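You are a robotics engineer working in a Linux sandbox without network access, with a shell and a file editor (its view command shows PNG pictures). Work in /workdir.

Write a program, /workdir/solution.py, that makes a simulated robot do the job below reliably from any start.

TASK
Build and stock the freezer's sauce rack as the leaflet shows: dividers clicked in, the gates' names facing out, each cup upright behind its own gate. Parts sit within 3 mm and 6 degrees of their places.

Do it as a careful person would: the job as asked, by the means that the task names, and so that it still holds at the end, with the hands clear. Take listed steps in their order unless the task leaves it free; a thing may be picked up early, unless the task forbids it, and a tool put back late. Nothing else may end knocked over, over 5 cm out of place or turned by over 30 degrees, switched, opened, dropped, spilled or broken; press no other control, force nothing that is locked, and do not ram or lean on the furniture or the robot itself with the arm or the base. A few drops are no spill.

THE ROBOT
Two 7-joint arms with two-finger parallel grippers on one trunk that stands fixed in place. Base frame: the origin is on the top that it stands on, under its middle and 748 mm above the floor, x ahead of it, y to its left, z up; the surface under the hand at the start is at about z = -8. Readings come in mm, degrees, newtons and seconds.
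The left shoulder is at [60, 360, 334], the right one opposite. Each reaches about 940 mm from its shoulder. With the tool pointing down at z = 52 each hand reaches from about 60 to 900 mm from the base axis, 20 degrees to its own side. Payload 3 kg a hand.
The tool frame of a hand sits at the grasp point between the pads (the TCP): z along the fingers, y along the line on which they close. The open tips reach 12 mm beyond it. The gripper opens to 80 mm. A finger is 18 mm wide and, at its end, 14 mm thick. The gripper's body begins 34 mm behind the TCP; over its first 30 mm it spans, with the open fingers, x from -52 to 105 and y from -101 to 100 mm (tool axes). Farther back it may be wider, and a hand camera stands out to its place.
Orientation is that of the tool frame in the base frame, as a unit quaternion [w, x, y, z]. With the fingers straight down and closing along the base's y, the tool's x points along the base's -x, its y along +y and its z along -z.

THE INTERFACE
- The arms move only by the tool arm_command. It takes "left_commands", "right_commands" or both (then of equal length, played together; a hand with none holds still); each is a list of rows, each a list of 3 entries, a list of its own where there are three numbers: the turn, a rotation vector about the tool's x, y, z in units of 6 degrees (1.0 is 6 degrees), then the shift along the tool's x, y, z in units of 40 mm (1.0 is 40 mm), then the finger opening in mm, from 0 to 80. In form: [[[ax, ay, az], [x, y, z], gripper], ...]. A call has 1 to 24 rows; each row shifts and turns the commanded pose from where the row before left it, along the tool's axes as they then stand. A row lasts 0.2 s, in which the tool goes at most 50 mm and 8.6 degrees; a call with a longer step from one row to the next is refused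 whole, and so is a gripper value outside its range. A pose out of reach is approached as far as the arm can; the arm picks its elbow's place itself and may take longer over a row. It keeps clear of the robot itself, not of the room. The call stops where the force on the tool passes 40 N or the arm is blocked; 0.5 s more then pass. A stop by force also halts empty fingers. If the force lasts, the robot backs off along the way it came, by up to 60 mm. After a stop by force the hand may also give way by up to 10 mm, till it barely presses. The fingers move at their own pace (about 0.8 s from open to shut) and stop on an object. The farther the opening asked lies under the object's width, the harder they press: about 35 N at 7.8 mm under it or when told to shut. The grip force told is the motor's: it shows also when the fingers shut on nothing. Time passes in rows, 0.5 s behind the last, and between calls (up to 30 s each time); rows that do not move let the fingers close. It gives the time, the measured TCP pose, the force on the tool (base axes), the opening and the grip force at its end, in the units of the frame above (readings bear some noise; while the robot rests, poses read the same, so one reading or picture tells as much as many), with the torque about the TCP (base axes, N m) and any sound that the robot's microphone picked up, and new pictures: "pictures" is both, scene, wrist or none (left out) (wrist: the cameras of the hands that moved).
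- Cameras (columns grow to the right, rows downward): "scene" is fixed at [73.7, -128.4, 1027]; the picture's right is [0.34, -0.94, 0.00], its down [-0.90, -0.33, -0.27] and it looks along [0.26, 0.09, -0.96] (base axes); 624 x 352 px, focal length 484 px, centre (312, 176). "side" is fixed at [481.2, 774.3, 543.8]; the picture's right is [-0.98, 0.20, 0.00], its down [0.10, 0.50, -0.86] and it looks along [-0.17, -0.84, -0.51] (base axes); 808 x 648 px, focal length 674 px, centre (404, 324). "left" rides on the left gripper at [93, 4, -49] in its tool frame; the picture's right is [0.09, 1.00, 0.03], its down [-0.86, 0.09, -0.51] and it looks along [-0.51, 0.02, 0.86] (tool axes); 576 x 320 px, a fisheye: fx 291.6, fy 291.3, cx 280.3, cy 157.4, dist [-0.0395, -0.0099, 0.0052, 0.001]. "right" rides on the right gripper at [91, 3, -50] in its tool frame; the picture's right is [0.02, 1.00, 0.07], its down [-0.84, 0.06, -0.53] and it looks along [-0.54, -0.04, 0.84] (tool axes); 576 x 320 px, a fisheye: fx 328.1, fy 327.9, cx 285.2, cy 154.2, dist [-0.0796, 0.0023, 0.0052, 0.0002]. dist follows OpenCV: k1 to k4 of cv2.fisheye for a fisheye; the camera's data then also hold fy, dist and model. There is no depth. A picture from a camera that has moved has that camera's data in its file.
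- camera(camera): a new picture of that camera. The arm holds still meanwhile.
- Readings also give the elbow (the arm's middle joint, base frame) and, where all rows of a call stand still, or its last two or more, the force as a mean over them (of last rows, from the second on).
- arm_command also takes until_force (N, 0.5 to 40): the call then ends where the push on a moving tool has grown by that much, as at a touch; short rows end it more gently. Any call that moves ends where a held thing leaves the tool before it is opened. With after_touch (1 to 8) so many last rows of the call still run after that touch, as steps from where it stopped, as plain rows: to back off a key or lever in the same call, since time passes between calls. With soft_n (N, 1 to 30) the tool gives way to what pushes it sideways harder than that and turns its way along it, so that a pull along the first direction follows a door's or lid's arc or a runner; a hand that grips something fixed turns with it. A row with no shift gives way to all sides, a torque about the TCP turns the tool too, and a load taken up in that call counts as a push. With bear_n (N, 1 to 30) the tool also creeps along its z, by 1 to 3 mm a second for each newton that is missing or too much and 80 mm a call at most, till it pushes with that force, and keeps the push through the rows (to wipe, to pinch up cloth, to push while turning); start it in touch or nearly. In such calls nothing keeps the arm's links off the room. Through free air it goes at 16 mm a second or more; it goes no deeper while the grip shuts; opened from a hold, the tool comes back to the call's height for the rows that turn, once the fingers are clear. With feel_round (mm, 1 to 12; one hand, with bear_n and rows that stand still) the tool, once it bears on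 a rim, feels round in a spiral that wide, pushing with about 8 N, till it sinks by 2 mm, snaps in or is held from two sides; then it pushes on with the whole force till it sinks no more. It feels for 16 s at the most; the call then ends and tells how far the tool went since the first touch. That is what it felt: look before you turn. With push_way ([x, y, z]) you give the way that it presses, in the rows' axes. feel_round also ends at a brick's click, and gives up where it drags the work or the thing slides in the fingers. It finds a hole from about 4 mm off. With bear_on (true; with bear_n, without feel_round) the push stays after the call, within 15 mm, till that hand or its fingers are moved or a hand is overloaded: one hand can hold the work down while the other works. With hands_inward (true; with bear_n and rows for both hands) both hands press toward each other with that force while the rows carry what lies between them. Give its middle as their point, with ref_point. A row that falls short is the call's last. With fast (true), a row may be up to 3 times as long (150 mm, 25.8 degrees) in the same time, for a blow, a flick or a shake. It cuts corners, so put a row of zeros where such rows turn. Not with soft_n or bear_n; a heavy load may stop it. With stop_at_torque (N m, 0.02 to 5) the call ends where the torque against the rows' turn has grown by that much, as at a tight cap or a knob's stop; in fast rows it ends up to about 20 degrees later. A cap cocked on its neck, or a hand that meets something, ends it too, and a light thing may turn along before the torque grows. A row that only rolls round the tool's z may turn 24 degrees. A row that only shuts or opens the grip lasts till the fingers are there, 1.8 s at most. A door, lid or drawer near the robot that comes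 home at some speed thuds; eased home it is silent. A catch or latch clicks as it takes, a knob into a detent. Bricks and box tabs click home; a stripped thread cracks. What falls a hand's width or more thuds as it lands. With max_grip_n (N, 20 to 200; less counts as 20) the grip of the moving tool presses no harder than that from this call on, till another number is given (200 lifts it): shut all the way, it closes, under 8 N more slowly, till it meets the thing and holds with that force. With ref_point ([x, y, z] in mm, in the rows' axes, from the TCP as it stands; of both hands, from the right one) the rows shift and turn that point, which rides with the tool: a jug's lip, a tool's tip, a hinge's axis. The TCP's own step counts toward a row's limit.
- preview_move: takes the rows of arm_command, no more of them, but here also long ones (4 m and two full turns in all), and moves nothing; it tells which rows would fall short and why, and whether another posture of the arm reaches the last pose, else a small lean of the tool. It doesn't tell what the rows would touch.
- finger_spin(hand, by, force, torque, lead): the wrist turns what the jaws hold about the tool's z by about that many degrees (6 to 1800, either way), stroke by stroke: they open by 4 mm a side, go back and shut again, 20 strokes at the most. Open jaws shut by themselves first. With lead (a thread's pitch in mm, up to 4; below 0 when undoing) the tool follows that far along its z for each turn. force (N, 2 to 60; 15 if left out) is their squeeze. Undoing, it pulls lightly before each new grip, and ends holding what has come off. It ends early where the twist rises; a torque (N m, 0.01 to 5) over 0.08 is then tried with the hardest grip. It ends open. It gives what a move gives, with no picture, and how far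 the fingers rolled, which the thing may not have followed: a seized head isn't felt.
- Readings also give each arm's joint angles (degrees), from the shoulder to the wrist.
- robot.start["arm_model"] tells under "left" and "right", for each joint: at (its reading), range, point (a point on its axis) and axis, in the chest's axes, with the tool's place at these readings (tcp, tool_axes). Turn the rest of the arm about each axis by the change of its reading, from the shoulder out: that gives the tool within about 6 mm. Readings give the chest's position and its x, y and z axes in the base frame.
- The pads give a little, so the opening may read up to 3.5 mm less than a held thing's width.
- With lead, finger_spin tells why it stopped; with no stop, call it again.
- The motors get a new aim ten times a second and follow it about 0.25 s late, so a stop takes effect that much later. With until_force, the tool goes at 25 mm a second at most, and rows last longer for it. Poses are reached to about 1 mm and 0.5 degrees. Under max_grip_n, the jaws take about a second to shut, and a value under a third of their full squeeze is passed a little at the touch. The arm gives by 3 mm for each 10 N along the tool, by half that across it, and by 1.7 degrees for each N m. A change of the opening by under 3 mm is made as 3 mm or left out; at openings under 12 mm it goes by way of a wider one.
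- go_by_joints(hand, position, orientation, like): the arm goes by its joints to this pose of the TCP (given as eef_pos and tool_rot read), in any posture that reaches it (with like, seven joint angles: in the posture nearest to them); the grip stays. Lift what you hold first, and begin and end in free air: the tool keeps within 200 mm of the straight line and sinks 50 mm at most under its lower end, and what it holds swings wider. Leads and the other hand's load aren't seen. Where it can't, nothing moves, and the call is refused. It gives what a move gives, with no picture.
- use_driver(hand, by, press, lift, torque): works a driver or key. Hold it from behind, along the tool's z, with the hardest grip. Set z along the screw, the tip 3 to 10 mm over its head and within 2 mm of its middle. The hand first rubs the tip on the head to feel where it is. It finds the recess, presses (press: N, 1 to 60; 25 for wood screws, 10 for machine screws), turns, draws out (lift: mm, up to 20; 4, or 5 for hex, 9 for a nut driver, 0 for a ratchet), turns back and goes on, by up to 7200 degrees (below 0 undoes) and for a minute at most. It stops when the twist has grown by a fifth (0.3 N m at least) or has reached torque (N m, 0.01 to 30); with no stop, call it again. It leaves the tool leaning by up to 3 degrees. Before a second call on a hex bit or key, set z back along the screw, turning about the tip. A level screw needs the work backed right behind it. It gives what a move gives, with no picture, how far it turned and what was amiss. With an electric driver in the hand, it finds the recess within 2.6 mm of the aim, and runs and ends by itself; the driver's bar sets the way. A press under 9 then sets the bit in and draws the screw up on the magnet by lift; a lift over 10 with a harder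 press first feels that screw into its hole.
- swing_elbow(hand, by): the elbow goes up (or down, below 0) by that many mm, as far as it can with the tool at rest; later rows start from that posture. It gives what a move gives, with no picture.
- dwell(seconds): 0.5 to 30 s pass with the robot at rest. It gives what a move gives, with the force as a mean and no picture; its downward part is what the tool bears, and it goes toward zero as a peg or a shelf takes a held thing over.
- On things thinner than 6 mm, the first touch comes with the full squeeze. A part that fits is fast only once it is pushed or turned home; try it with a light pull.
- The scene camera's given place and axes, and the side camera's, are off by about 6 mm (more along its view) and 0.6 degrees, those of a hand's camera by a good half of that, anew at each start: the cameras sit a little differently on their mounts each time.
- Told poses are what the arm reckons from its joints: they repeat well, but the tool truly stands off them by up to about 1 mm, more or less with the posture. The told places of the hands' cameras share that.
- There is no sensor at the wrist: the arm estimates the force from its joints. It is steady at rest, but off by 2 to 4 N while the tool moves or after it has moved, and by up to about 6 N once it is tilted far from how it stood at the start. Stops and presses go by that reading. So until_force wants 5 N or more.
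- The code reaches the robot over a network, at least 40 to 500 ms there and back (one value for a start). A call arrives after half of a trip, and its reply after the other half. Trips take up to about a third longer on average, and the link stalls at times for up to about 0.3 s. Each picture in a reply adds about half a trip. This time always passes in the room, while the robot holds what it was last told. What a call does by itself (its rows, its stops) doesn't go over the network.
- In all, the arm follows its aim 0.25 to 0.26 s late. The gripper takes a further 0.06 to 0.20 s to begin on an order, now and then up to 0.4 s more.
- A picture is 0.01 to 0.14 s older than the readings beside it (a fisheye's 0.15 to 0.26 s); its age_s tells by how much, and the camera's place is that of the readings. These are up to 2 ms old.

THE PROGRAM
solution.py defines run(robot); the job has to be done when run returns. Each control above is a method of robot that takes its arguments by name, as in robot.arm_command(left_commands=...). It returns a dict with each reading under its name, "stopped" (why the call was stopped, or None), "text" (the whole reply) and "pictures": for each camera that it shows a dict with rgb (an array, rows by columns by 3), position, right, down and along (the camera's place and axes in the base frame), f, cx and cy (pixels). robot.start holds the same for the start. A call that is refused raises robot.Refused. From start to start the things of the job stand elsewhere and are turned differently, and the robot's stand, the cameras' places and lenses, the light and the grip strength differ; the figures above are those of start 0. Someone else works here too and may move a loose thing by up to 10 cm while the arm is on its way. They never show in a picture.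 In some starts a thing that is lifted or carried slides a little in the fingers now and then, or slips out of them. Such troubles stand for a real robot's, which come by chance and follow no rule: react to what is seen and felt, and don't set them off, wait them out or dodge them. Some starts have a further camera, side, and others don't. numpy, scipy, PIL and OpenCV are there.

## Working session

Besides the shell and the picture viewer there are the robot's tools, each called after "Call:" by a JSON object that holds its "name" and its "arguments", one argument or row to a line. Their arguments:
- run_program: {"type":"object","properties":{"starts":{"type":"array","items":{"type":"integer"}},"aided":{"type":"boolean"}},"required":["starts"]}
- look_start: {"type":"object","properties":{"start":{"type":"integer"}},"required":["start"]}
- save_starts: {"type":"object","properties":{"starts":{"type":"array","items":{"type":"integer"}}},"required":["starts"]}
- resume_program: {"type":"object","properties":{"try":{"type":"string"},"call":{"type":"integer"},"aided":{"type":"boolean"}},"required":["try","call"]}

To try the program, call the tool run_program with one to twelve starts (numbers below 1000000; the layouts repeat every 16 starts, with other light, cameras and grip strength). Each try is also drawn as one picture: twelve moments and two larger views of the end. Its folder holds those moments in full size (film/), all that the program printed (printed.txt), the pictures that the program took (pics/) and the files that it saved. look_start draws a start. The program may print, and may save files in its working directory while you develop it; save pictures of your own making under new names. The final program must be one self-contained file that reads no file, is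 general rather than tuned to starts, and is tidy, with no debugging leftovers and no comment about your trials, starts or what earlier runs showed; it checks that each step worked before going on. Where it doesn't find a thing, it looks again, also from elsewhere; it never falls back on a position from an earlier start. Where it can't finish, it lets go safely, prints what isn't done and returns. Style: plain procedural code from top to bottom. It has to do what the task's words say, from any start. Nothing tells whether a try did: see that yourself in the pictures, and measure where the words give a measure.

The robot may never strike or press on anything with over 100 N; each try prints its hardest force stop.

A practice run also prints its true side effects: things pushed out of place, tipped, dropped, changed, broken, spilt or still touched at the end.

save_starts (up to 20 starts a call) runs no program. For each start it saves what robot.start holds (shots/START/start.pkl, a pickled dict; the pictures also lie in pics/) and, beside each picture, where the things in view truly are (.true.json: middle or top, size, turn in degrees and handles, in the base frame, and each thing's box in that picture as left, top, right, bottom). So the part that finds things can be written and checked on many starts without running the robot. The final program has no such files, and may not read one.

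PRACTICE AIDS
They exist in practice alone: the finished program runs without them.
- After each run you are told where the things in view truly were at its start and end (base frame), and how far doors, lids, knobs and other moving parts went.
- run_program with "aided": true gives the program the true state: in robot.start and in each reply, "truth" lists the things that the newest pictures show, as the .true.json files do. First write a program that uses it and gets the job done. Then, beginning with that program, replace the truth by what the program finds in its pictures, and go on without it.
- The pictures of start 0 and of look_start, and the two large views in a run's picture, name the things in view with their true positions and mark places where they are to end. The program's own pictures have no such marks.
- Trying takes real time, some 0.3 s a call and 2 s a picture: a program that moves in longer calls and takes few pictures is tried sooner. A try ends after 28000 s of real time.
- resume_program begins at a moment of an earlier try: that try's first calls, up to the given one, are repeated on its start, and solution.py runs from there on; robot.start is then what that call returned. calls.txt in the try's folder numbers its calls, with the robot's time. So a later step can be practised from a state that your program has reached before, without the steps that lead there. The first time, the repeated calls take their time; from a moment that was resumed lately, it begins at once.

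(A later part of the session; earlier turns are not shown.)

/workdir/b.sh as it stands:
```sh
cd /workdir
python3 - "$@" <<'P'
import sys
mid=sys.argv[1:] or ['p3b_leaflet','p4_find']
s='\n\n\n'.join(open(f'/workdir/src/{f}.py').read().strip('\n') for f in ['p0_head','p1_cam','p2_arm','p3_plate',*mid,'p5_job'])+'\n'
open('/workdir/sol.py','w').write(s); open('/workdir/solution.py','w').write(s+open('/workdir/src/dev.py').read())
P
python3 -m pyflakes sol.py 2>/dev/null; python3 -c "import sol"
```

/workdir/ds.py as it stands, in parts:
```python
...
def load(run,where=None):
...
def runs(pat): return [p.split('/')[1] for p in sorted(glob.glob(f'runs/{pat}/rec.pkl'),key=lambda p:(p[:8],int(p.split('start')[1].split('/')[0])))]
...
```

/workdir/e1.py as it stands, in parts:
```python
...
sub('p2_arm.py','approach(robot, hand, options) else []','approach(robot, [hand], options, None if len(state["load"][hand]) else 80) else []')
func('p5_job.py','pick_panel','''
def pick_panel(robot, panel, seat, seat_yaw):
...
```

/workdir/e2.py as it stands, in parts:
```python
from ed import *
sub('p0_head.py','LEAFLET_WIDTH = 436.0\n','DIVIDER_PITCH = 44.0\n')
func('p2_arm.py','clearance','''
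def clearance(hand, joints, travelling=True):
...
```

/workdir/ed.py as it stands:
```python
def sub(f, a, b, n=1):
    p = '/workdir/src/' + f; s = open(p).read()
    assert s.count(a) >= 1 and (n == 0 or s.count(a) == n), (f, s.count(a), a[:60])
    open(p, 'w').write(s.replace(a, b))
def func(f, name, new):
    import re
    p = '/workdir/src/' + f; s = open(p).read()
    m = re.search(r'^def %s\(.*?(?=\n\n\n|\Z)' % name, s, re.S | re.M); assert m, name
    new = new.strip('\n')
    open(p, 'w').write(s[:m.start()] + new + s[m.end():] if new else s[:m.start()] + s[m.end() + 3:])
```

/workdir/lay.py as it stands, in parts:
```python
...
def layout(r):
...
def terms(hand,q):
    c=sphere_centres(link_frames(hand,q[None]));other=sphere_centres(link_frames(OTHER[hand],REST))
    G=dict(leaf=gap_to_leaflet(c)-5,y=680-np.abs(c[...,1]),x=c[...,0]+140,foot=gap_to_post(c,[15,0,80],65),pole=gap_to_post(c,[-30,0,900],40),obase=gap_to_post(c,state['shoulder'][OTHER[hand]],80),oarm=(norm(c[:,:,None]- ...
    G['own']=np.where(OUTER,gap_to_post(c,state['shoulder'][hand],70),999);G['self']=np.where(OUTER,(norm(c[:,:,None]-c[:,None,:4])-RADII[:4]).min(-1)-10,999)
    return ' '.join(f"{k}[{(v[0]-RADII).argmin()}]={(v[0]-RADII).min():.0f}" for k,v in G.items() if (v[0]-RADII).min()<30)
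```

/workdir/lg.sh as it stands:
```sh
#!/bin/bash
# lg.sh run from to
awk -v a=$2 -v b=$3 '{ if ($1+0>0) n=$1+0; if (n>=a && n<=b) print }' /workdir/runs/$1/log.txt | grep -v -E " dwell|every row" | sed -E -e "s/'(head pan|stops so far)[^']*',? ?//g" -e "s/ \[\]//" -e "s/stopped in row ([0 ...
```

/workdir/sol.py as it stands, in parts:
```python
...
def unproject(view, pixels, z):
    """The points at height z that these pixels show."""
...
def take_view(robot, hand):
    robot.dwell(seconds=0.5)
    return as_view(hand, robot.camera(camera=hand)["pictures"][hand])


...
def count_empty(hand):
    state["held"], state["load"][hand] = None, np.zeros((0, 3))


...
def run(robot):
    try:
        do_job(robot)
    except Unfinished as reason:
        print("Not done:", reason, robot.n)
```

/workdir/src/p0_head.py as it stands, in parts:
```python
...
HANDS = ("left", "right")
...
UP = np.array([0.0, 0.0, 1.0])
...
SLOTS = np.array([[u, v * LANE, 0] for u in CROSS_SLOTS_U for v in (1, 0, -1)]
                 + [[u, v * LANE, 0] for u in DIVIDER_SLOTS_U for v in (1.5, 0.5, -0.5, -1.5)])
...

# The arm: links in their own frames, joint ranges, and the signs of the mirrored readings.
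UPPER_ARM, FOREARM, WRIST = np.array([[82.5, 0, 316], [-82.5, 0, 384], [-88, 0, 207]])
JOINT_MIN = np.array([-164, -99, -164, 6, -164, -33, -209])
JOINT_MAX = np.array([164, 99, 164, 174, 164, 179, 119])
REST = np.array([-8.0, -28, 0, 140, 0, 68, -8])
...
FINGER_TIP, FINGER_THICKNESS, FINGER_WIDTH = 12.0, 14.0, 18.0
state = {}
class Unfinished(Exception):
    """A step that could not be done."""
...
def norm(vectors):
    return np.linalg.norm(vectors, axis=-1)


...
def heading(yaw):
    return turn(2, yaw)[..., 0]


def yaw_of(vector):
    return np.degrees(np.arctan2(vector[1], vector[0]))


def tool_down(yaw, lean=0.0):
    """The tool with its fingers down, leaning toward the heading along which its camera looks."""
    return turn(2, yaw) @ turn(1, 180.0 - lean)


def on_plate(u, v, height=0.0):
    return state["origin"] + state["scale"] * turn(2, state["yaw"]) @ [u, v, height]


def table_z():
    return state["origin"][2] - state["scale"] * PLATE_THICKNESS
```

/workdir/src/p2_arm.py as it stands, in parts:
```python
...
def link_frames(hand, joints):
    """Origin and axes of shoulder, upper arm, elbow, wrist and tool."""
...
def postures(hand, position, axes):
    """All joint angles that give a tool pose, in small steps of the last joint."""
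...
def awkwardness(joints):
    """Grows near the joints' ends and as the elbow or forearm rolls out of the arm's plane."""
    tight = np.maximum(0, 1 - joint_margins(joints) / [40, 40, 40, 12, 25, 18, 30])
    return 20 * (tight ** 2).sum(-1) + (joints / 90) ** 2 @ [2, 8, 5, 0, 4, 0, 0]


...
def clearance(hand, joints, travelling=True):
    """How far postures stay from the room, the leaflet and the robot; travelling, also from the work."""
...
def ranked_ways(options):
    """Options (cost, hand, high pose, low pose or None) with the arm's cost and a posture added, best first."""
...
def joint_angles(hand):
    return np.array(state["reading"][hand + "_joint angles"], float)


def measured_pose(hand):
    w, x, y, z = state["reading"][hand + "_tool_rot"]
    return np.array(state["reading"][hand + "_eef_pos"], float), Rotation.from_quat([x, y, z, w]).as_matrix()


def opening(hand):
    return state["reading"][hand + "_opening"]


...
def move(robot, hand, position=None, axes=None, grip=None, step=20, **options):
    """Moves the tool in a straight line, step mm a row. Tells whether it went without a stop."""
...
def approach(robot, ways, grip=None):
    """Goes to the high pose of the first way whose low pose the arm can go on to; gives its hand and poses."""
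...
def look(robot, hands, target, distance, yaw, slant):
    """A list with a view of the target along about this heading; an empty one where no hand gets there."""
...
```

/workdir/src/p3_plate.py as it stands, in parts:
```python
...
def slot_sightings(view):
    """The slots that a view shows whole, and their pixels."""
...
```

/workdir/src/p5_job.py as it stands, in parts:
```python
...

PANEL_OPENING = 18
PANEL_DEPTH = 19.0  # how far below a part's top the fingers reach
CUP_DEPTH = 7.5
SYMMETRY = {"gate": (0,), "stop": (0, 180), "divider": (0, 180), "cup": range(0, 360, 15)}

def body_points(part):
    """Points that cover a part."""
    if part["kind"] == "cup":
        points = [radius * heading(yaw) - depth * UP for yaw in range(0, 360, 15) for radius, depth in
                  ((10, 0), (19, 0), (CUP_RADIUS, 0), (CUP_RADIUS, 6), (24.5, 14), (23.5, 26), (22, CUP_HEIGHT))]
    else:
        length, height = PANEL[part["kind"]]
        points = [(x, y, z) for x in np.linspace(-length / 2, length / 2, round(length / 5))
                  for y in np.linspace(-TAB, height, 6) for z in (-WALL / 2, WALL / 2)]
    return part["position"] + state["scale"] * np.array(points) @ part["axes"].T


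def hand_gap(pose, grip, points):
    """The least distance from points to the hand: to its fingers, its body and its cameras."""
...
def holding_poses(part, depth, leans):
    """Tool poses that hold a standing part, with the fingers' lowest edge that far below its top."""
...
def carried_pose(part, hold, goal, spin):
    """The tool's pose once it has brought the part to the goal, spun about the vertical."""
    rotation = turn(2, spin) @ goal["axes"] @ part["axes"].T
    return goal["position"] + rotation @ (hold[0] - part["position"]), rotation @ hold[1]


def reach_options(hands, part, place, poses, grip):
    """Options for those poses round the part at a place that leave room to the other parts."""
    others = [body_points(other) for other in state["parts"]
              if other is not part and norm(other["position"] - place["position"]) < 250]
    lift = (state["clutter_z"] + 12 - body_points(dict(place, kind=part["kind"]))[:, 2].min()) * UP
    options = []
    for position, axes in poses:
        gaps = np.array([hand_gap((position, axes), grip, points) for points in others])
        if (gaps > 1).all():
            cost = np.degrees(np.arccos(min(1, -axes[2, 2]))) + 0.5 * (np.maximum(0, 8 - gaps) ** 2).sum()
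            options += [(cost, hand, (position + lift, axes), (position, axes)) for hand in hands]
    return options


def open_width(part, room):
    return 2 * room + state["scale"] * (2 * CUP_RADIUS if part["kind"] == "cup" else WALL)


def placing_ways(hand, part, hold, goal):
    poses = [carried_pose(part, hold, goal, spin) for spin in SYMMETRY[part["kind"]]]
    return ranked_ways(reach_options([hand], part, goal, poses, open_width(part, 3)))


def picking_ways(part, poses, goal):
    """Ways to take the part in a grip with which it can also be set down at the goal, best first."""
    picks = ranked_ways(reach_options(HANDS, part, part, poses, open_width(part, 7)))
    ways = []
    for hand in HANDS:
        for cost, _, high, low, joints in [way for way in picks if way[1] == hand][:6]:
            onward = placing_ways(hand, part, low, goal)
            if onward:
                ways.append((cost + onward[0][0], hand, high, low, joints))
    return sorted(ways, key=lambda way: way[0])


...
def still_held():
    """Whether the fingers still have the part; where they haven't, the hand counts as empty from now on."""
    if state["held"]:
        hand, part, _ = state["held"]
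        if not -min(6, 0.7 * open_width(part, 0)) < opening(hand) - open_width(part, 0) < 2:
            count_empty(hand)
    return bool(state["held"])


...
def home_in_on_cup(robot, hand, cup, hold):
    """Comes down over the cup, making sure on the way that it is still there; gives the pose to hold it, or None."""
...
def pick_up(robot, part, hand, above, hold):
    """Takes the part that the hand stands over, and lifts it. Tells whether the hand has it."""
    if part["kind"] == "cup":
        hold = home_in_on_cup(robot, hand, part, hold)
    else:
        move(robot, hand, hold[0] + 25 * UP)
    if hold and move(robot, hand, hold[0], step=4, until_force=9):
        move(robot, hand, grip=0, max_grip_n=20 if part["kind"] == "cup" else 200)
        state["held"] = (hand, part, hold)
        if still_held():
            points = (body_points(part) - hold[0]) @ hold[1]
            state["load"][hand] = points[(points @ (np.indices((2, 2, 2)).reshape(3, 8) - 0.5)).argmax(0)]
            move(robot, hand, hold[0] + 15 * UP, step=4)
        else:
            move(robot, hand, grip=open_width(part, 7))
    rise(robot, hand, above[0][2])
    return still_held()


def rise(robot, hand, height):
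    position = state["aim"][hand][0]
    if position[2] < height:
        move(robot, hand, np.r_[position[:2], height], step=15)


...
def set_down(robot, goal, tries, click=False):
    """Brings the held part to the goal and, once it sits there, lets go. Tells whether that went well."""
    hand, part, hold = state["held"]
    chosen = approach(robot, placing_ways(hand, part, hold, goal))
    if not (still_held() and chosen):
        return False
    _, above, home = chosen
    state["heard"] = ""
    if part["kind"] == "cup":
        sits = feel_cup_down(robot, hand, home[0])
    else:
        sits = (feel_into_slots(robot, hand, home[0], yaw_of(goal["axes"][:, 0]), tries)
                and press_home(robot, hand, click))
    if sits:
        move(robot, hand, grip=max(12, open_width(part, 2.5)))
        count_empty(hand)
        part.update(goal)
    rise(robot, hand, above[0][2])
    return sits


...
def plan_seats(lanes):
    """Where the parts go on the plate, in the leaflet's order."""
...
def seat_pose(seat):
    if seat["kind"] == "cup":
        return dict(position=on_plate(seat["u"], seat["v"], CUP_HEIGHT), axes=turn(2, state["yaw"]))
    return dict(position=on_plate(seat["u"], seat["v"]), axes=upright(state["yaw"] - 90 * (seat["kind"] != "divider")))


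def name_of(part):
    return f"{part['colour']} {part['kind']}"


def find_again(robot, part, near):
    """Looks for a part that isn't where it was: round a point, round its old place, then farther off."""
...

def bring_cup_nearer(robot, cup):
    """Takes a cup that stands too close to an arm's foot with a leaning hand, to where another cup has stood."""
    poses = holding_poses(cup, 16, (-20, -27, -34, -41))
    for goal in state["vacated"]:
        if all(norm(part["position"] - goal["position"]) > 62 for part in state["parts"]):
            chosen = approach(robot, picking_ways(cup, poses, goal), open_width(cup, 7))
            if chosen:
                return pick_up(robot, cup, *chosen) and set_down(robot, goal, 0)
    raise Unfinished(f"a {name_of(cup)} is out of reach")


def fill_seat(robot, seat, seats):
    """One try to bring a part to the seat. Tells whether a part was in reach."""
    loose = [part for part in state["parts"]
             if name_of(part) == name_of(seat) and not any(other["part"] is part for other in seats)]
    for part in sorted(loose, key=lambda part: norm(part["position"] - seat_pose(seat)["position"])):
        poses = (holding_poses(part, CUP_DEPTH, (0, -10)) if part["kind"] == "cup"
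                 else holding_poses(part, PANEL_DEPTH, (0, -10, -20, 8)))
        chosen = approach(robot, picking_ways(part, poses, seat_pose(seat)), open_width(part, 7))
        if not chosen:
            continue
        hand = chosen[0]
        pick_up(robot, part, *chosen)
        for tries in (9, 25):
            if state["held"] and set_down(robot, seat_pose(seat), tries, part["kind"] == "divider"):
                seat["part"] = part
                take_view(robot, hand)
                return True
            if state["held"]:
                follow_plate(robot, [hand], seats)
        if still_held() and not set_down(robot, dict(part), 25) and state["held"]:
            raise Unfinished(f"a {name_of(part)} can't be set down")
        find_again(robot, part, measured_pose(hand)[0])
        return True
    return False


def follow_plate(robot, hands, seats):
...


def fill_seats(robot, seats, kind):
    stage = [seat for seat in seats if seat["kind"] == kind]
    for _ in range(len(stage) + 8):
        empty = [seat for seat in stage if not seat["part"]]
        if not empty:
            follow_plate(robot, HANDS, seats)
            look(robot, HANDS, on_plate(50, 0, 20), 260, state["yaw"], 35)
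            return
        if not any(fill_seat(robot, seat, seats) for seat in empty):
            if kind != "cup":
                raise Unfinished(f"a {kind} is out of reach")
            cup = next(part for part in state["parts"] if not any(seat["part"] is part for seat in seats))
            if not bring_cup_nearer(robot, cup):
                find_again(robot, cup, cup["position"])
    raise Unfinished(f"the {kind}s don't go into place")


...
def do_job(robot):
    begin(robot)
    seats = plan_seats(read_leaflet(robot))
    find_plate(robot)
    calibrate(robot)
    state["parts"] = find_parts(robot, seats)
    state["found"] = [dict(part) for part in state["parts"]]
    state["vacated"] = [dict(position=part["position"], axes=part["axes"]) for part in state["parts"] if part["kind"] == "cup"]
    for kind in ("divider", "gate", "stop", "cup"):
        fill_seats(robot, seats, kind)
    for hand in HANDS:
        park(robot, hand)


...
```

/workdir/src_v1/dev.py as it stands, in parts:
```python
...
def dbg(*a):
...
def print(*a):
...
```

View /workdir/v/a.png

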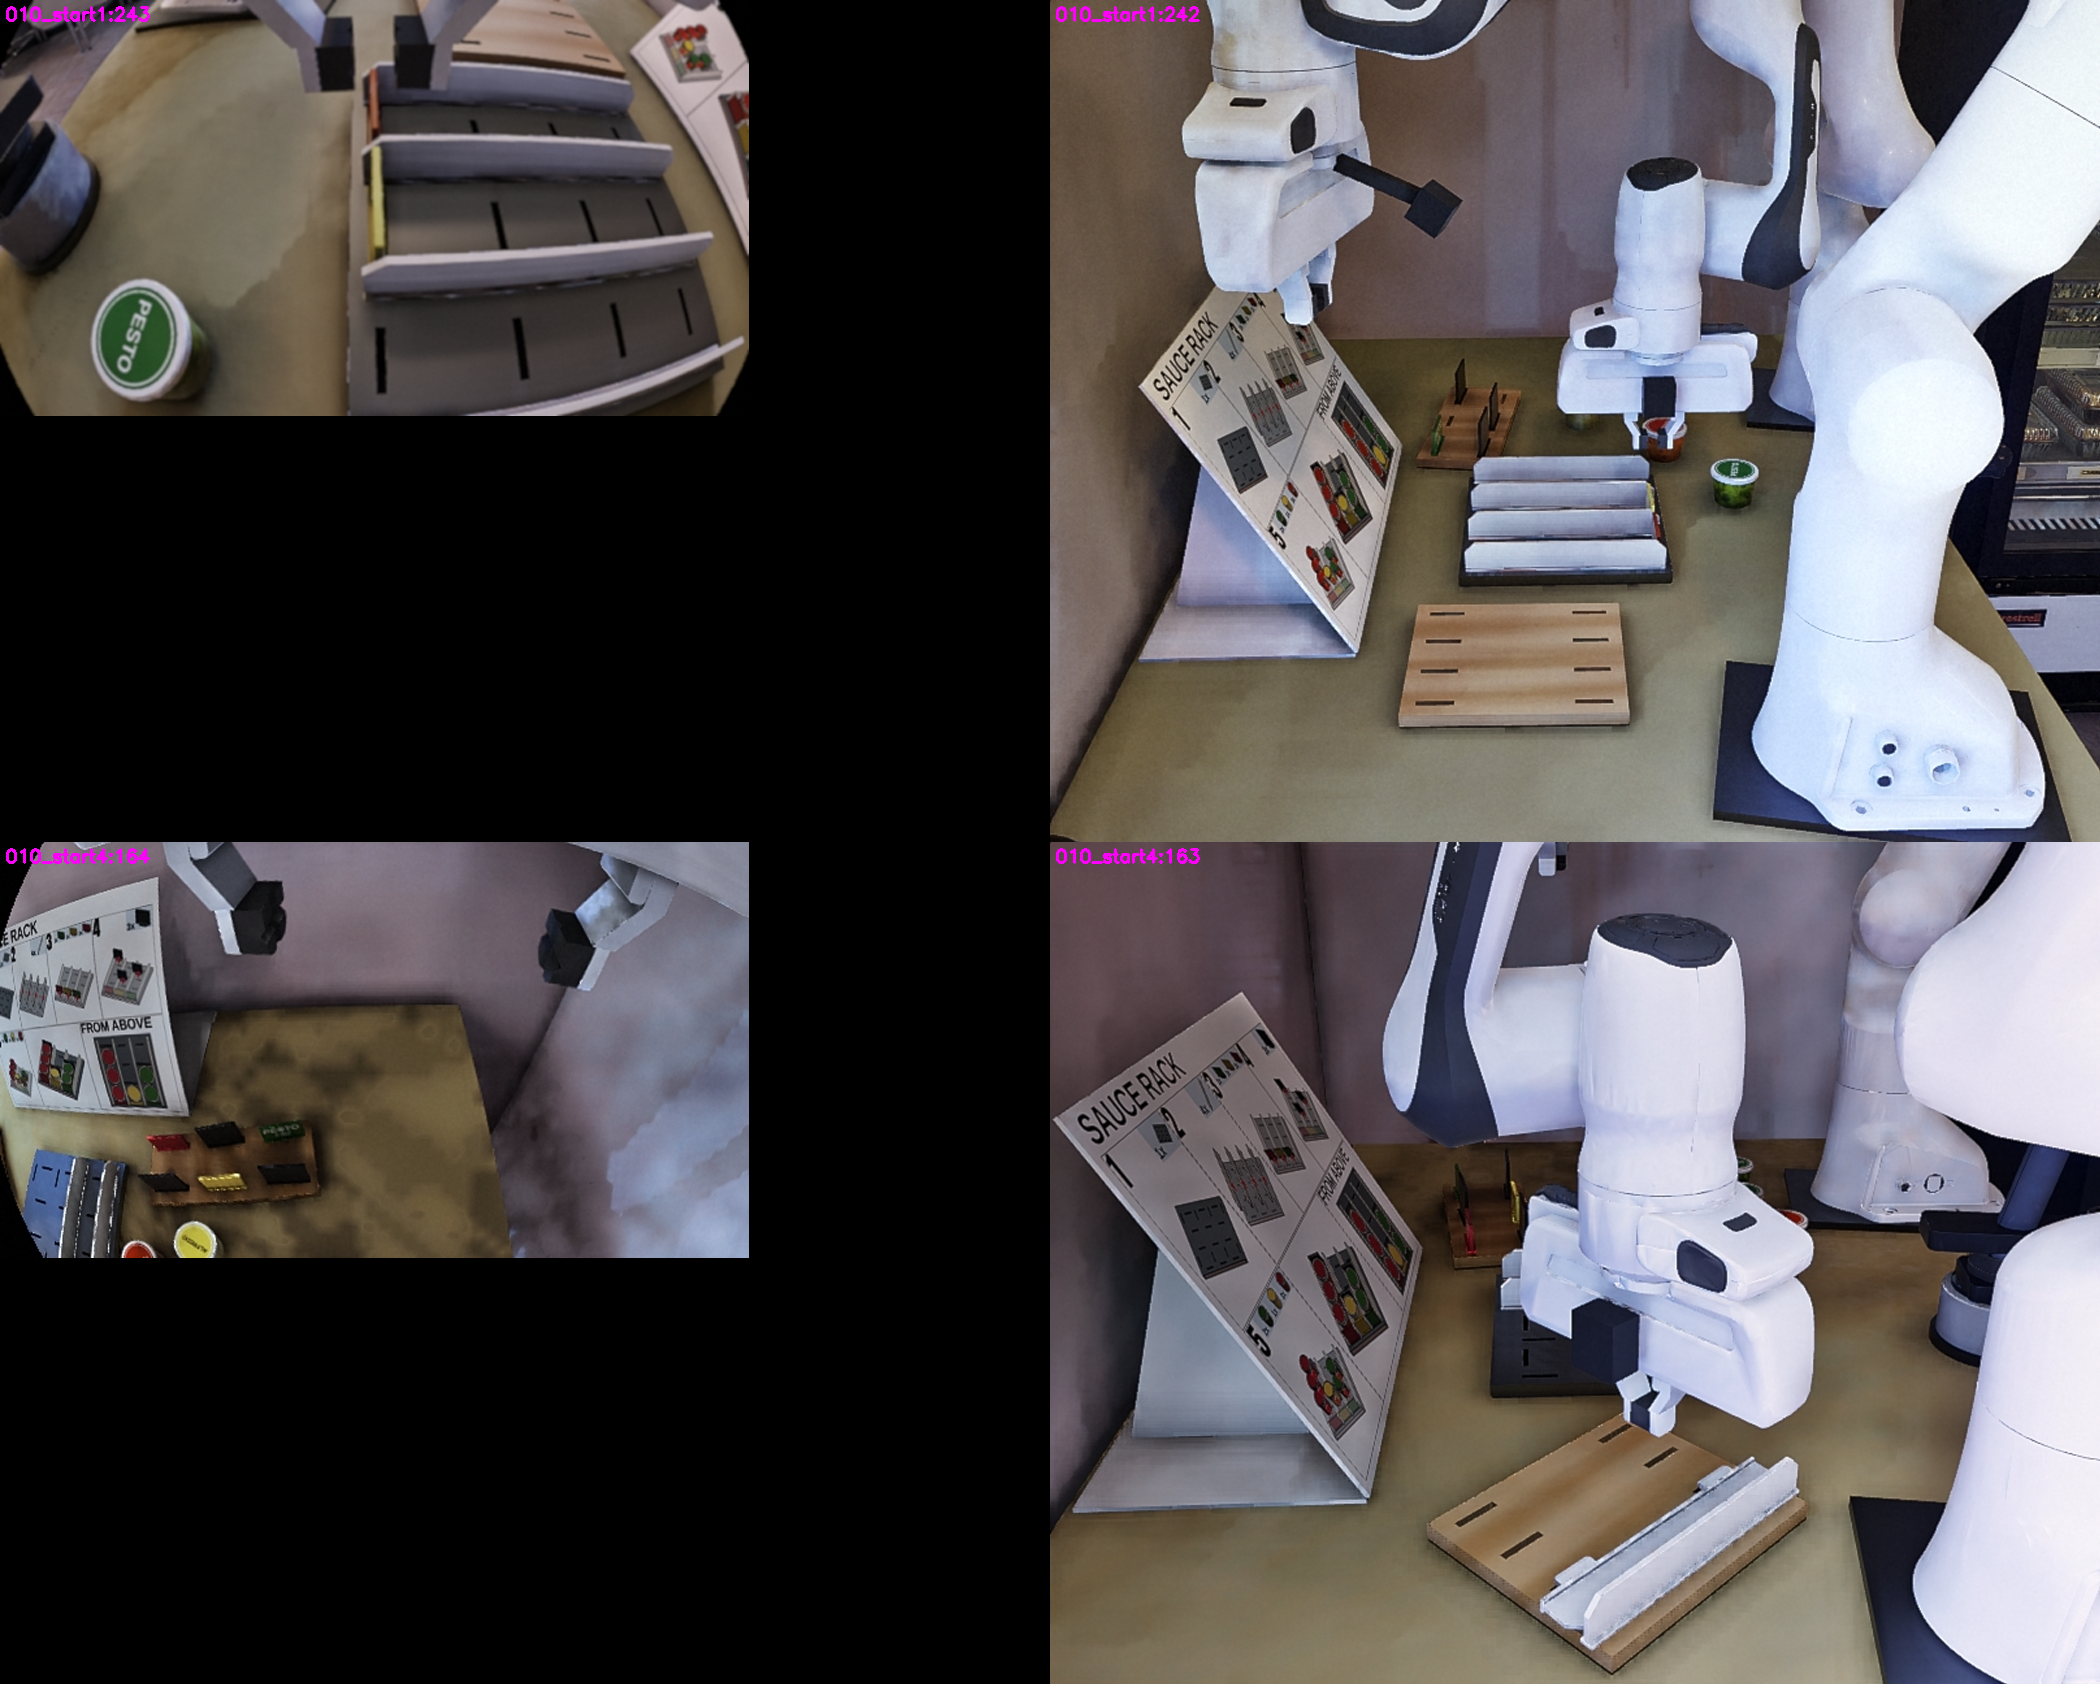

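```bash
cd /workdir && cat > t9.py <<'E'
from lay import *
for r,xy in (('010_start12',(185,-329)),('010_start13',(178,-307)),('010_start9',(197,-332)),('010_start7',(150,-478)),('009_start5',(175,-453)),('010_start3',(193,-529))):
    P=layout(r);p=min(P,key=lambda p:norm(p['position'][:2]-xy))
    print(r,p['position'],'radial',round(norm((p['position']-state['shoulder']['right'])[:2])))
    for hand in HANDS:
      for lean in (0,10,18,-20,-34,-48):
        best=(-999,)
        for pose in holding_poses(p,CUP_DEPTH,(lean,)):
            J=postures(hand,*pose)
            if not len(J): continue
            g=clearance(hand,J,False);s=np.minimum(g,25)-0.2*awkwardness(J)
            if s.max()>best[0]: best=(s.max(),g[s.argmax()],J[s.argmax()],pose)
        if best[0]>-999 and best[1]>-25: print('  ',hand[0],lean,'gap',round(best[1]),best[2].astype(int).tolist(),terms(hand,best[2]))
print(link_frames('right',REST)[4][0],link_frames('right',REST)[2][0],link_frames('right',REST)[3][0])
E
python3 t9.py
```

```text
010_start12 [ 185.  -329.    37.4] radial 129
   l 0 gap -8 [72, 49, 8, 88, -9, 42, -65] obase[20]=-8 oarm[11]=-8
   l 10 gap 7 [69, 51, 10, 83, 0, 49, -119] obase[20]=7 oarm[10]=14
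   l 18 gap 17 [65, 55, 14, 78, 4, 56, -123] obase[20]=17
   l -20 gap -8 [68, 58, 11, 70, 5, 66, 43] obase[21]=-8 oarm[10]=27
   l -34 gap 2 [70, 70, 6, 46, 16, 87, 39] obase[21]=2
   l -48 gap 15 [63, 76, 12, 41, 25, 92, 49] obase[21]=15
   r 10 gap 17 [9, 14, -19, 168, -143, -9, -31] own[20]=17
   r 18 gap 26 [9, 22, 28, 163, 139, -19, 33] own[15]=26
   r -20 gap 2 [-48, 30, 55, 163, 139, -20, -103] own[21]=2
   r -34 gap 6 [-64, 45, 53, 155, 144, -30, -111] y[4]=12 own[15]=6
   r -48 gap 25 [18, 10, -15, 169, 20, 49, -3] own[21]=25
010_start13 [ 178.  -307.    40.5] radial 129
   l 0 gap -18 [71, 45, 8, 95, -10, 39, -49] obase[20]=-6 oarm[11]=-18
   l 10 gap 6 [67, 46, 11, 93, 1, 42, -105] obase[20]=6 oarm[10]=21
   l 18 gap 17 [62, 48, 16, 91, 7, 46, -111] obase[20]=17
   l -20 gap -7 [45, 49, 32, 106, -42, 16, -181] obase[19]=-7 oarm[11]=26
   l -34 gap 3 [66, 62, 11, 62, 13, 80, 39] obase[15]=3
   l -48 gap 17 [63, 66, 10, 59, 27, 86, 45] obase[21]=17
   r 10 gap 16 [28, 14, -25, 168, -142, -10, -35] own[20]=16
   r 18 gap 27 [8, 22, 34, 162, 141, -21, 37] own[20]=27
   r -20 gap 3 [38, 21, 18, 164, 139, -19, -157] own[19]=3
   r -34 gap 13 [-4, 31, -5, 153, -152, -30, -189] own[15]=13
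   r -48 gap 27 [87, 30, -65, 167, 52, 67, -23] own[21]=27
010_start9 [ 197.  -332.    39.5] radial 140
   l 0 gap 2 [71, 50, 8, 86, -9, 43, -111] obase[20]=6 oarm[11]=2
   l 10 gap 17 [67, 52, 11, 81, 0, 51, -119] obase[20]=17 oarm[10]=22
   l 18 gap 27 [62, 49, 15, 91, 9, 36, -85] obase[20]=27
   l -20 gap 1 [83, 46, -5, 97, 40, 26, 105] pole[4]=5 obase[21]=1 oarm[10]=25
   l -34 gap 10 [58, 47, 22, 102, 44, 12, 89] obase[21]=10
   l -48 gap 25 [33, 62, 50, 105, 38, 0, 75] obase[21]=25
   r 0 gap 16 [27, 8, 0, 171, 152, 0, 71] own[20]=16 self[11]=20
   r 10 gap 26 [0, 15, 29, 166, 141, -12, 39] own[20]=26
   r 18 gap 32 [7, 22, 27, 161, 140, -21, 29] 
   r -20 gap 11 [21, 22, 20, 162, 138, -21, -157] own[21]=11
   r -34 gap 18 [-22, 32, 0, 152, -154, -30, -183] own[15]=18
   r -48 gap 32 [7, 10, 5, 166, -3, 50, 1] 
010_start7 [ 150.  -478.    33.3] radial 148
   r 0 gap 23 [-30, 10, -3, 170, 147, 1, 29] own[20]=23 self[11]=24
   r 10 gap 30 [-36, 18, -32, 164, -138, -12, -49] y[10]=30
   r 18 gap 34 [-51, 23, 23, 160, 139, -20, 27] 
   r -20 gap 17 [-35, 23, 13, 160, 139, -19, -161] own[19]=17
   r -34 gap 23 [71, 60, -67, 170, 70, 66, -65] own[21]=23
   r -48 gap 41 [-33, 12, -9, 165, -9, 49, -3] 
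009_start5 [ 175.  -453.    33.6] radial 148
   l 10 gap -14 [59, 84, 56, 45, -65, 61, 25] obase[10]=-14 oarm[11]=-13
   l 18 gap -17 [74, 81, 10, 31, 7, 62, -77] pole[4]=15 obase[15]=-17 oarm[10]=26
   l -20 gap -15 [80, 79, -5, 34, 28, 61, 97] pole[4]=8 obase[19]=-15 oarm[10]=24
   l -34 gap -3 [72, 75, 8, 45, 30, 55, 87] obase[19]=-3
   l -48 gap 8 [69, 76, 10, 46, 45, 57, 75] obase[19]=8
   r 0 gap 23 [-17, 10, -2, 170, 147, 0, 27] own[20]=23 self[11]=24
   r 10 gap 33 [-21, 18, -32, 164, -139, -12, -49] 
   r 18 gap 32 [-37, 23, 23, 160, 138, -20, 27] 
   r -20 gap 18 [-49, 23, -20, 161, -134, -21, -205] y[6]=18 own[15]=18
   r -34 gap 26 [48, 44, -74, 170, 72, 70, -29] own[21]=26
   r -48 gap 40 [-27, 12, -11, 165, 7, 50, -3] 
010_start3 [ 193.  -529.    31.2] radial 215
   l -48 gap 2 [67, 95, 42, 30, -47, 14, -181] pole[4]=28 obase[10]=2
   r 0 gap 45 [-49, 14, 16, 163, 124, -4, -173] 
   r 10 gap 41 [-29, 17, 7, 163, 116, -11, 11] 
   r 18 gap 36 [5, 22, -16, 163, 119, -9, 5] 
   r -20 gap 35 [4, 23, -14, 164, 115, -11, -169] 
   r -34 gap 33 [-36, 9, -9, 164, -11, 39, -5] 
   r -48 gap 32 [-26, 17, -11, 156, -17, 53, -7] 
[ 455.6 -415.6  377.6] [ -14.7 -349.5  651.9] [ 368.5 -403.3  584.6]
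```

```bash
cd /workdir && python3 - <<'E'
from ed import *
sub('p0_head.py','''JOINT_MIN = np.array([-164, -99, -164, 6, -164, -33, -209])
JOINT_MAX = np.array([164, 99, 164, 174, 164, 179, 119])''','''JOINT_MIN = np.array([-164, -99, -164, 6, -112, -33, -209])
JOINT_MAX = np.array([164, 99, 164, 174, 112, 179, 119])''')
sub('p0_head.py','links in their own frames, joint ranges, and','links in their own frames, the joint ranges that are used, and')
sub('p2_arm.py','[40, 40, 40, 12, 25, 18, 30]','[40, 40, 40, 12, 15, 18, 30]')
f='p5_job.py'
sub(f,'''PANEL_OPENING = 18
PANEL_DEPTH = 19.0  # how far below a part's top the fingers reach
CUP_DEPTH = 7.5
''','''ROOM = 4.5  # between an open finger and the part
PANEL_DEPTH, CUP_DEPTH = 19.0, 7.5  # how far below a part's top the fingers reach
''')
func(f,'holding_poses','''
def grip_width(part, pose):
    """How wide the part is between the fingers."""
    x, y, z = ((body_points(part) - pose[0]) @ pose[1]).T
    return np.ptp(y[(np.abs(x) < FINGER_WIDTH / 2) & (z < FINGER_TIP)])


def holding_poses(part, depth, spins, leans):
    """Tool poses that hold a standing part, with the fingers' lowest edge that far below its top."""
    top = np.r_[part["position"][:2], body_points(part)[:, 2].max()]
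    poses = []
    for spin in spins:
        for lean in leans:
            axes = tool_down(yaw_of(part["axes"][:, 0]) + spin, lean)
            reach = np.abs(axes[2]) @ [FINGER_WIDTH / 2, 0, FINGER_TIP]
            poses.append((top + (reach - depth) * UP - axes[:, 2] * [1, 1, 0] * max(0, reach - depth), axes))
    return poses


def seating_grips(part):
    """Grips that leave the fingers room in the rack."""
    if part["kind"] == "cup":
        return holding_poses(part, CUP_DEPTH, SYMMETRY["cup"], (0, -10, 10))
    return holding_poses(part, PANEL_DEPTH, (0, 180), (0, -10, -20, 8))


def fetching_grips(part):
    """Grips for a part that stands too close to an arm's foot or to the leaflet."""
    if part["kind"] == "cup":
        return holding_poses(part, 16, SYMMETRY["cup"], (18, -25, -35, -45, -52))
    return (holding_poses(part, PANEL_DEPTH, (0, 180), (-30,))
            + holding_poses(part, 12, () if part["kind"] == "divider" else (90, 270), (0, -20, -40)))
''')
func(f,'reach_options','''
def reach_options(hands, part, place, pose, grip):
    """Options for a pose round the part at a place; none where it leaves no room to the other parts."""
    gaps = np.array([hand_gap(pose, grip, body_points(other)) for other in state["parts"]
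                     if other is not part and norm(other["position"] - pose[0]) < 250])
    if (gaps < 1).any():
        return []
    lift = (state["clutter_z"] + 12 - body_points(dict(place, kind=part["kind"]))[:, 2].min()) * UP
    cost = np.degrees(np.arccos(min(1, -pose[1][2, 2]))) + 0.5 * (np.maximum(0, 8 - gaps) ** 2).sum()
    return [(cost, hand, (pose[0] + lift, pose[1]), pose) for hand in hands]
''')
func(f,'open_width','')
func(f,'placing_ways','''
def placing_ways(hand, part, hold, goal):
    grip = grip_width(part, hold) + 6
    return ranked_ways([option for spin in SYMMETRY[part["kind"]]
                        for option in reach_options([hand], part, goal, carried_pose(part, hold, goal, spin), grip)])
''')
sub(f,'''    picks = ranked_ways(reach_options(HANDS, part, part, poses, open_width(part, 7)))
''','''    picks = ranked_ways([option for pose in poses
                         for option in reach_options(HANDS, part, part, pose, grip_width(part, pose) + 2 * ROOM)])
''')
sub(f,'''        hand, part, _ = state["held"]
        if not -min(6, 0.7 * open_width(part, 0)) < opening(hand) - open_width(part, 0) < 2:
''','''        hand, part, hold = state["held"]
        width = grip_width(part, hold)
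        if not -min(6, 0.7 * width) < opening(hand) - width < 2:
''')
sub(f,'''    if part["kind"] == "cup":
        hold = home_in_on_cup(''','''    wide = grip_width(part, hold) + 2 * ROOM
    move(robot, hand, grip=wide)
    if part["kind"] == "cup":
        hold = home_in_on_cup(''')
sub(f,'move(robot, hand, grip=open_width(part, 7))','move(robot, hand, grip=wide)')
sub(f,'max(12, open_width(part, 2.5))','max(12, grip_width(part, hold) + 5)')
func(f,'bring_cup_nearer','''
def fetch(robot, part):
    """Moves a part that is hard to get at to where another has stood. Tells whether there was a way to try it."""
    for goal in state["first_places"]:
        if FAMILY[goal["kind"]] == FAMILY[part["kind"]] and all(
                norm((other["position"] - goal["position"])[:2]) > 52 for other in state["parts"]):
            goal = dict(position=goal["position"], axes=goal["axes"])
            chosen = approach(robot, picking_ways(part, fetching_grips(part), goal))
            if chosen:
                if not (pick_up(robot, part, *chosen) and set_down(robot, goal, 25)):
                    recover(robot, part, chosen[0])
                return True
    return False


def recover(robot, part, hand):
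    """After a try that failed: puts the part back where it is still held, and sees where it is."""
    if still_held() and not set_down(robot, dict(part), 25) and state["held"]:
        raise Unfinished(f"a {name_of(part)} can't be set down")
    find_again(robot, part, measured_pose(hand)[0])
''')
sub(f,'''SYMMETRY = {''','''FAMILY = {"gate": "short", "stop": "short", "divider": "long", "cup": "round"}
SYMMETRY = {''')
func(f,'fill_seat','''
def loose_parts(seat, seats):
    """The parts that could go into the seat, the nearest first."""
    loose = [part for part in state["parts"]
             if name_of(part) == name_of(seat) and not any(other["part"] is part for other in seats)]
    return sorted(loose, key=lambda part: norm(part["position"] - seat_pose(seat)["position"]))


def fill_seat(robot, seat, part):
    """One try to bring the part to the seat. Tells whether there was a way to try it."""
    chosen = approach(robot, picking_ways(part, seating_grips(part), seat_pose(seat)))
    if not chosen:
        return False
    hand = chosen[0]
    pick_up(robot, part, *chosen)
    for tries in (9, 25):
        if state["held"] and set_down(robot, seat_pose(seat), tries, part["kind"] == "divider"):
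            seat["part"] = part
            take_view(robot, hand)
            return True
        if state["held"]:
            follow_plate(robot, [hand])
    recover(robot, part, hand)
    return True
''')
func(f,'follow_plate','')
func(f,'fill_seats','''
def fill_seats(robot, seats, kind):
    stage = [seat for seat in seats if seat["kind"] == kind]
    for _ in range(len(stage) + 10):
        pairs = [(seat, part) for seat in stage if not seat["part"] for part in loose_parts(seat, seats)]
        if not pairs:
            follow_plate(robot, HANDS)
            for yaw in (0, -60, 60):
                look(robot, HANDS, on_plate(70, 0, 20), 270, state["yaw"] + yaw, 30)
            return
        if not (any(fill_seat(robot, *pair) for pair in pairs) or any(fetch(robot, part) for _, part in pairs)):
            raise Unfinished(f"a {kind} is out of reach")
    raise Unfinished(f"the {kind}s don't go into place")
''')
sub(f,'''    state["found"] = [dict(part) for part in state["parts"]]
    state["vacated"] = [dict(position=part["position"], axes=part["axes"]) for part in state["parts"] if part["kind"] == "cup"]
''','''    state["first_places"] = [dict(part) for part in state["parts"]]
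''')
open('src/p3_plate.py','a').write('''def follow_plate(robot, hands):
    """Looks whether the plate has shifted, and takes its new pose if so."""
    for view in look(robot, hands, on_plate(90, 0), 300, state["yaw"], 0):
        slots, pixels = slot_sightings(view)
        if len(slots) >= 4:
            model, seen = SLOTS[slots, :2] @ [1, 1j], unproject(view, pixels, state["origin"][2])[:, :2] @ [1, 1j]
            yaw = np.angle(np.vdot(model - model.mean(), seen))
            origins = seen - state["scale"] * np.exp(1j * yaw) * model
            moved = np.abs(seen - np.array([on_plate(*SLOTS[slot]) for slot in slots]) @ [1, 1j, 0])
            dbg("follow", len(slots), origins.std(), moved.mean(), origins.mean(), np.degrees(yaw), state["origin"], state["yaw"])
            if origins.std() < 0.7 and moved.mean() > 0.8:
                state["origin"][:2], state["yaw"] = (origins.mean().real, origins.mean().imag), np.degrees(yaw)
''')
E
./b.sh; cat > t2.py <<'E'
from lay import *
import time,sys
for r in sys.argv[1:] or runs('010*')+['009_start0','009_start5']:
    P=layout(r);F=[dict(p) for p in P]
    seats=plan_seats([('red',3),('yellow',1),('green',2)]);print(r[9:],end=': ');t0=time.time()
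    def rep(tag,p,W):
        c,h,hi,lo,q=W[0];print(f"{tag}{p['kind'][0]}{h[0].upper()}{c:.0f}"+(f"/{np.degrees(np.arccos(-lo[1][2,2]))*np.sign(-lo[1][2,0]):.0f}" if lo[1][2,2]>-.999 else '')+(f"!q5={q[4]:.0f}{p['position'][:2]}" if abs(q[4])>80 else ''),end=' ')
    for kind in ('divider','gate','stop','cup'):
      for _ in range(12):
        pairs=[(s,p) for s in seats if s['kind']==kind and not s['part'] for p in loose_parts(s,seats)]
        if not pairs:break
        for s,p in pairs:
            W=picking_ways(p,seating_grips(p),seat_pose(s))
            if W: rep('',p,W);s['part']=p;p.update(seat_pose(s));break
        else:
            p=pairs[0][1]
            for g in F:
                if FAMILY[g['kind']]==FAMILY[kind] and all(norm((o['position']-g['position'])[:2])>52 for o in P):
                    W=picking_ways(p,fetching_grips(p),g)
                    if W: rep('FETCH',p,W);p.update(position=g['position'],axes=g['axes']);break
            else: print('NONE',kind,p['position'][:2],end=' ');break
    print('t',round(time.time()-t0))
E
python3 t2.py
```

```text
1: dR9 dR10 dR12 dR18 gR9 gR5 NONE gate [ 531. -109.] sL6 sR4 sR4 cL44 cL7 cL48 cL35 cL43 cL51 t 22
2: dR9 dR12 dR24 dR52/8 gR6 gR13 gR5 sR16 sR5 sR4 cL45 cL30 cL43 cR30 cL51 cL45 t 21
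3: dL7 dL6 dL6 dR10 gR5 gR17 gR57/-10 sR8 sL15 sR15 cL46 cL37 cL48/10 cL60/10 FETCHcL66/18 cL62/10 FETCHcR105/-45 cL60/10 t 23
4: dR9 dR10 dR14 dR33 gR5 gR5 NONE gate [ 511. -137.] sR5 sR7 sR4 cR38 cL33 cL50 cR6 cL41 cR55/-10 t 21
6: dR9 dR10 dR14 dR31 gR5 gR4 gR5 sR6 sR5 sR4 cL42 cL30 cL53 cL28 cR39 cL41 t 26
7: dR16 dR8 dR9 dR10 gR9 gR14 gL14 sR12 sR4 sR4 cR98/-10 cL52/10 cL66/10 cL33 cL52 FETCHcR110/-45 cL47 t 20
8: dR7 dR8 dR10 dR16 gR5 gR7 gL13 sR5 sR7 sR5 cR40 cL34 cL64/10 cL37 cL68 cR94/-10 t 17
9: dR9 dR10 dL16 dL10 gR15 gR8 gR22 sR5 sR4 sR4 cL65/10 cL28 cL40 cL28 cL41 cL60/10 t 22
12: dR8 dR10 dR12 dR22 gR6 gR12 gR10 sR5 sR4 sR4 cL44 cL32 cL46 cL30 cL78/10 cL55 t 20
13: dR9 dR9 dR12 dR21 gR6 gR5 FETCHgR3 gL14 sR5 sR4 sR4 cL65/10 cL31 cL73/10 cL36 cR36 cR36 t 21
0: dR4 dR14 dR8 dR10 gR34/-10 gR5 gR10 sR5 sR5 FETCHsR3 sR13 cL42 cL29 cL65/-10 cR28 cL44 cR53/-10 t 23
5: dR8 dL13 dL6 dL5 gR6 gR25 gR56/-10 sR29/8 sR10 sR12 cL51 cL51/10 cR85/-10 cL30 cL47 FETCHcL158/-45 cL44 t 23
```

```bash
cd /workdir && grep -n "snap" runs/010_start6/log.txt | cut -c1-60; W=120 ./lg.sh 010_start6 160 185; cat > mkexp.py <<'E'
# mkexp.py RUN bodyfile [n]: solution.py = sol.py + state of RUN (snapshot at call n) + body's run()
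import sys,pickle,base64,zlib
d=pickle.load(open(f'runs/{sys.argv[1]}/rec.pkl','rb'))
st=d['state']
if len(sys.argv)>3: st=pickle.loads(d['snaps'][int(sys.argv[3])])
blob=base64.b64encode(zlib.compress(pickle.dumps(st))).decode()
pre=f'''

def restore(robot):
    import pickle,base64,zlib
    state.clear(); state.update(pickle.loads(zlib.decompress(base64.b64decode("{blob}"))))
    state["reading"] = robot.dwell(seconds=0.5); state["heard"] = ""
    for hand in HANDS:
        state["aim"][hand] = measured_pose(hand); state["grip"][hand] = opening(hand); count_empty(hand)

'''
open('solution.py','w').write(open('sol.py').read()+pre+open(sys.argv[2]).read()+open('src/dev.py').read())
E
python3 -c "
from lay import *
P=layout('010_start6');print(state['origin'],state['yaw'],state['scale'],[(p['kind'][0],p['position'][:2]) for p in P])"
```

```text
84:115 165.5 arm l fit_panel [367.8, -79.6, 37.1] F [-4.9, 5
104:139 195.6 arm l fit_panel [356.0, -16.5, 37.0] F [-10.0,
130:167 236.1 arm l fit_panel [345.2, 47.4, 37.0] F [-5.0, 3
156:195 277.2 arm l fit_panel [333.0, 110.3, 37.0] F [-5.5, 
160 224.7 go_ l approach [487.9,139.7,171.1] F [0.4,0.9,-2.3] o 3.9 39.2 
161 227.2 go_ l approach [344.5,47.2,113.9] F [0.5,-0.1,-0.1] o 3.9 39.0 
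164 camera left fit_panel
165 230.3 arm l lower_till_touch [344.9,47.0,65.4] F [0.3,-0.9,-0.3] o 3.9 39.1 
166 234.4 arm l lower_till_touch [345.5,46.8,38.2] F [0.3,0.3,0.6] o 3.9 39.3 ["TOUCH
167 236.1 arm l fit_panel [345.2,47.4,37.0] F [-5.0,3.4,17.6] o 3.9 38.9 ['heard: snap']
168 237.2 arm l fit_panel [345.2,47.4,37.0] F [1.4,0.1,3.0] o 3.9 39.5 
169 238.8 arm l fit_panel [345.1,47.5,36.9] F [-0.7,-0.6,-0.3] o 12.1 0.0 
170 240.3 arm l fit_panel [343.8,46.8,113.4] F [0.5,-0.6,-0.6] o 12.1 0.1 
172 camera left fit_panel
173 243.1 arm l approach [344.0,46.7,113.2] F [0.5,-0.6,-0.5] o 17.9 0.0 
174 245.2 go_ l approach [410.9,55.8,116.1] F [-2.3,-1.4,-0.5] o 17.9 0.0 
175 248.5 go_ l approach [287.3,373.2,114.7] F [-1.2,-1.9,-0.8] o 17.9 0.0 
178 camera left pick_panel
179 251.8 arm l pick_panel [287.4,373.2,62.3] F [-0.5,-1.0,1.0] o 17.9 0.0 
180 253.7 arm l pick_panel [288.1,373.2,37.6] F [-1.1,-0.5,-0.3] o 17.9 0.0 
181 254.8 arm l pick_panel [288.0,373.0,37.6] F [-1.0,-0.5,-0.4] o 3.9 39.2 
182 256.3 arm l pick_panel [287.9,372.9,52.6] F [0.0,-1.6,-1.8] o 3.9 38.9 
183 257.8 arm l pick_panel [288.1,372.8,114.6] F [0.6,-2.1,-1.9] o 3.9 39.1 
185 camera left fit_panel
185 REFUSED go_by_joints approach [ 57.   2. -43. 150. -64.   2.  25.] it found no way there; nothing moved
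[256.8  -1.5  13.5] 10.219050852396409 1.019971765570159 [('g', array([ 562., -234.])), ('s', array([ 586., -160.])), ('c', array([ 292., -227.])), ('c', array([186., -79.])), ('c', array([ 360., -143.])), ('g', array([ 483., -290.])), ('s', array([ 530., -142.])), ('c', array([ 230., -261.])), ('g', array([ 506., -216.])), ('s', array([ 538., -308.])), ('c', array([ 365., -216.])), ('c', array([ 323., -347.])), ('d', array([288., 373.])), ('d', array([307., 332.])), ('d', array([327., 292.])), ('d', array([347., 252.]))]
```

```bash
cd /workdir && cat > e3.py <<'E'
def run(robot):
    restore(robot); h='left'
    pos,ax=state['aim'][h]; top=on_plate(0,0,30.5)[2]
    move(robot,h,grip=0)
    for off in (24,22,20,18,16,14,12):
        p=on_plate(93,31.5)+heading(state['yaw']+90)*(2+off)
        move(robot,h,np.r_[p[:2],top+16])
        ok=move(robot,h,np.r_[p[:2],top+12-28],step=1.5,until_force=5)
        m=measured_pose(h)[0]
        print(off,ok,'depth',round(top+12-m[2],1),'side',round((m-p)@heading(state['yaw']+90),1),state['reading'][h+'_ft_force'])
        rise(robot,h,top+16)
    rise(robot,h,200)
    state['clutter_z']=60
    for lean in (-72,-60):
        opts=[(0,h,(np.array([x,y,140.]),tool_down(yaw,lean)),(np.array([x,y,12.]),tool_down(yaw,lean))) for x,y in((520,520),(420,560),(300,560)) for yaw in (0,-15,165,180)]
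        ch=approach(robot,ranked_ways(opts))
        if not ch: print('none');continue
        move(robot,h,ch[2][0]+60*UP)
        move(robot,h,ch[2][0]-5*UP,step=2,until_force=6)
        print(lean,measured_pose(h)[0],'over table',measured_pose(h)[0][2]-table_z(),joint_angles(h),state['reading']['stopped'])
        robot.camera(camera='scene')
        try: robot.camera(camera='side')
        except Exception: pass
        rise(robot,h,200)
E
python3 mkexp.py 010_start6 e3.py
```

```text
(no output)
```

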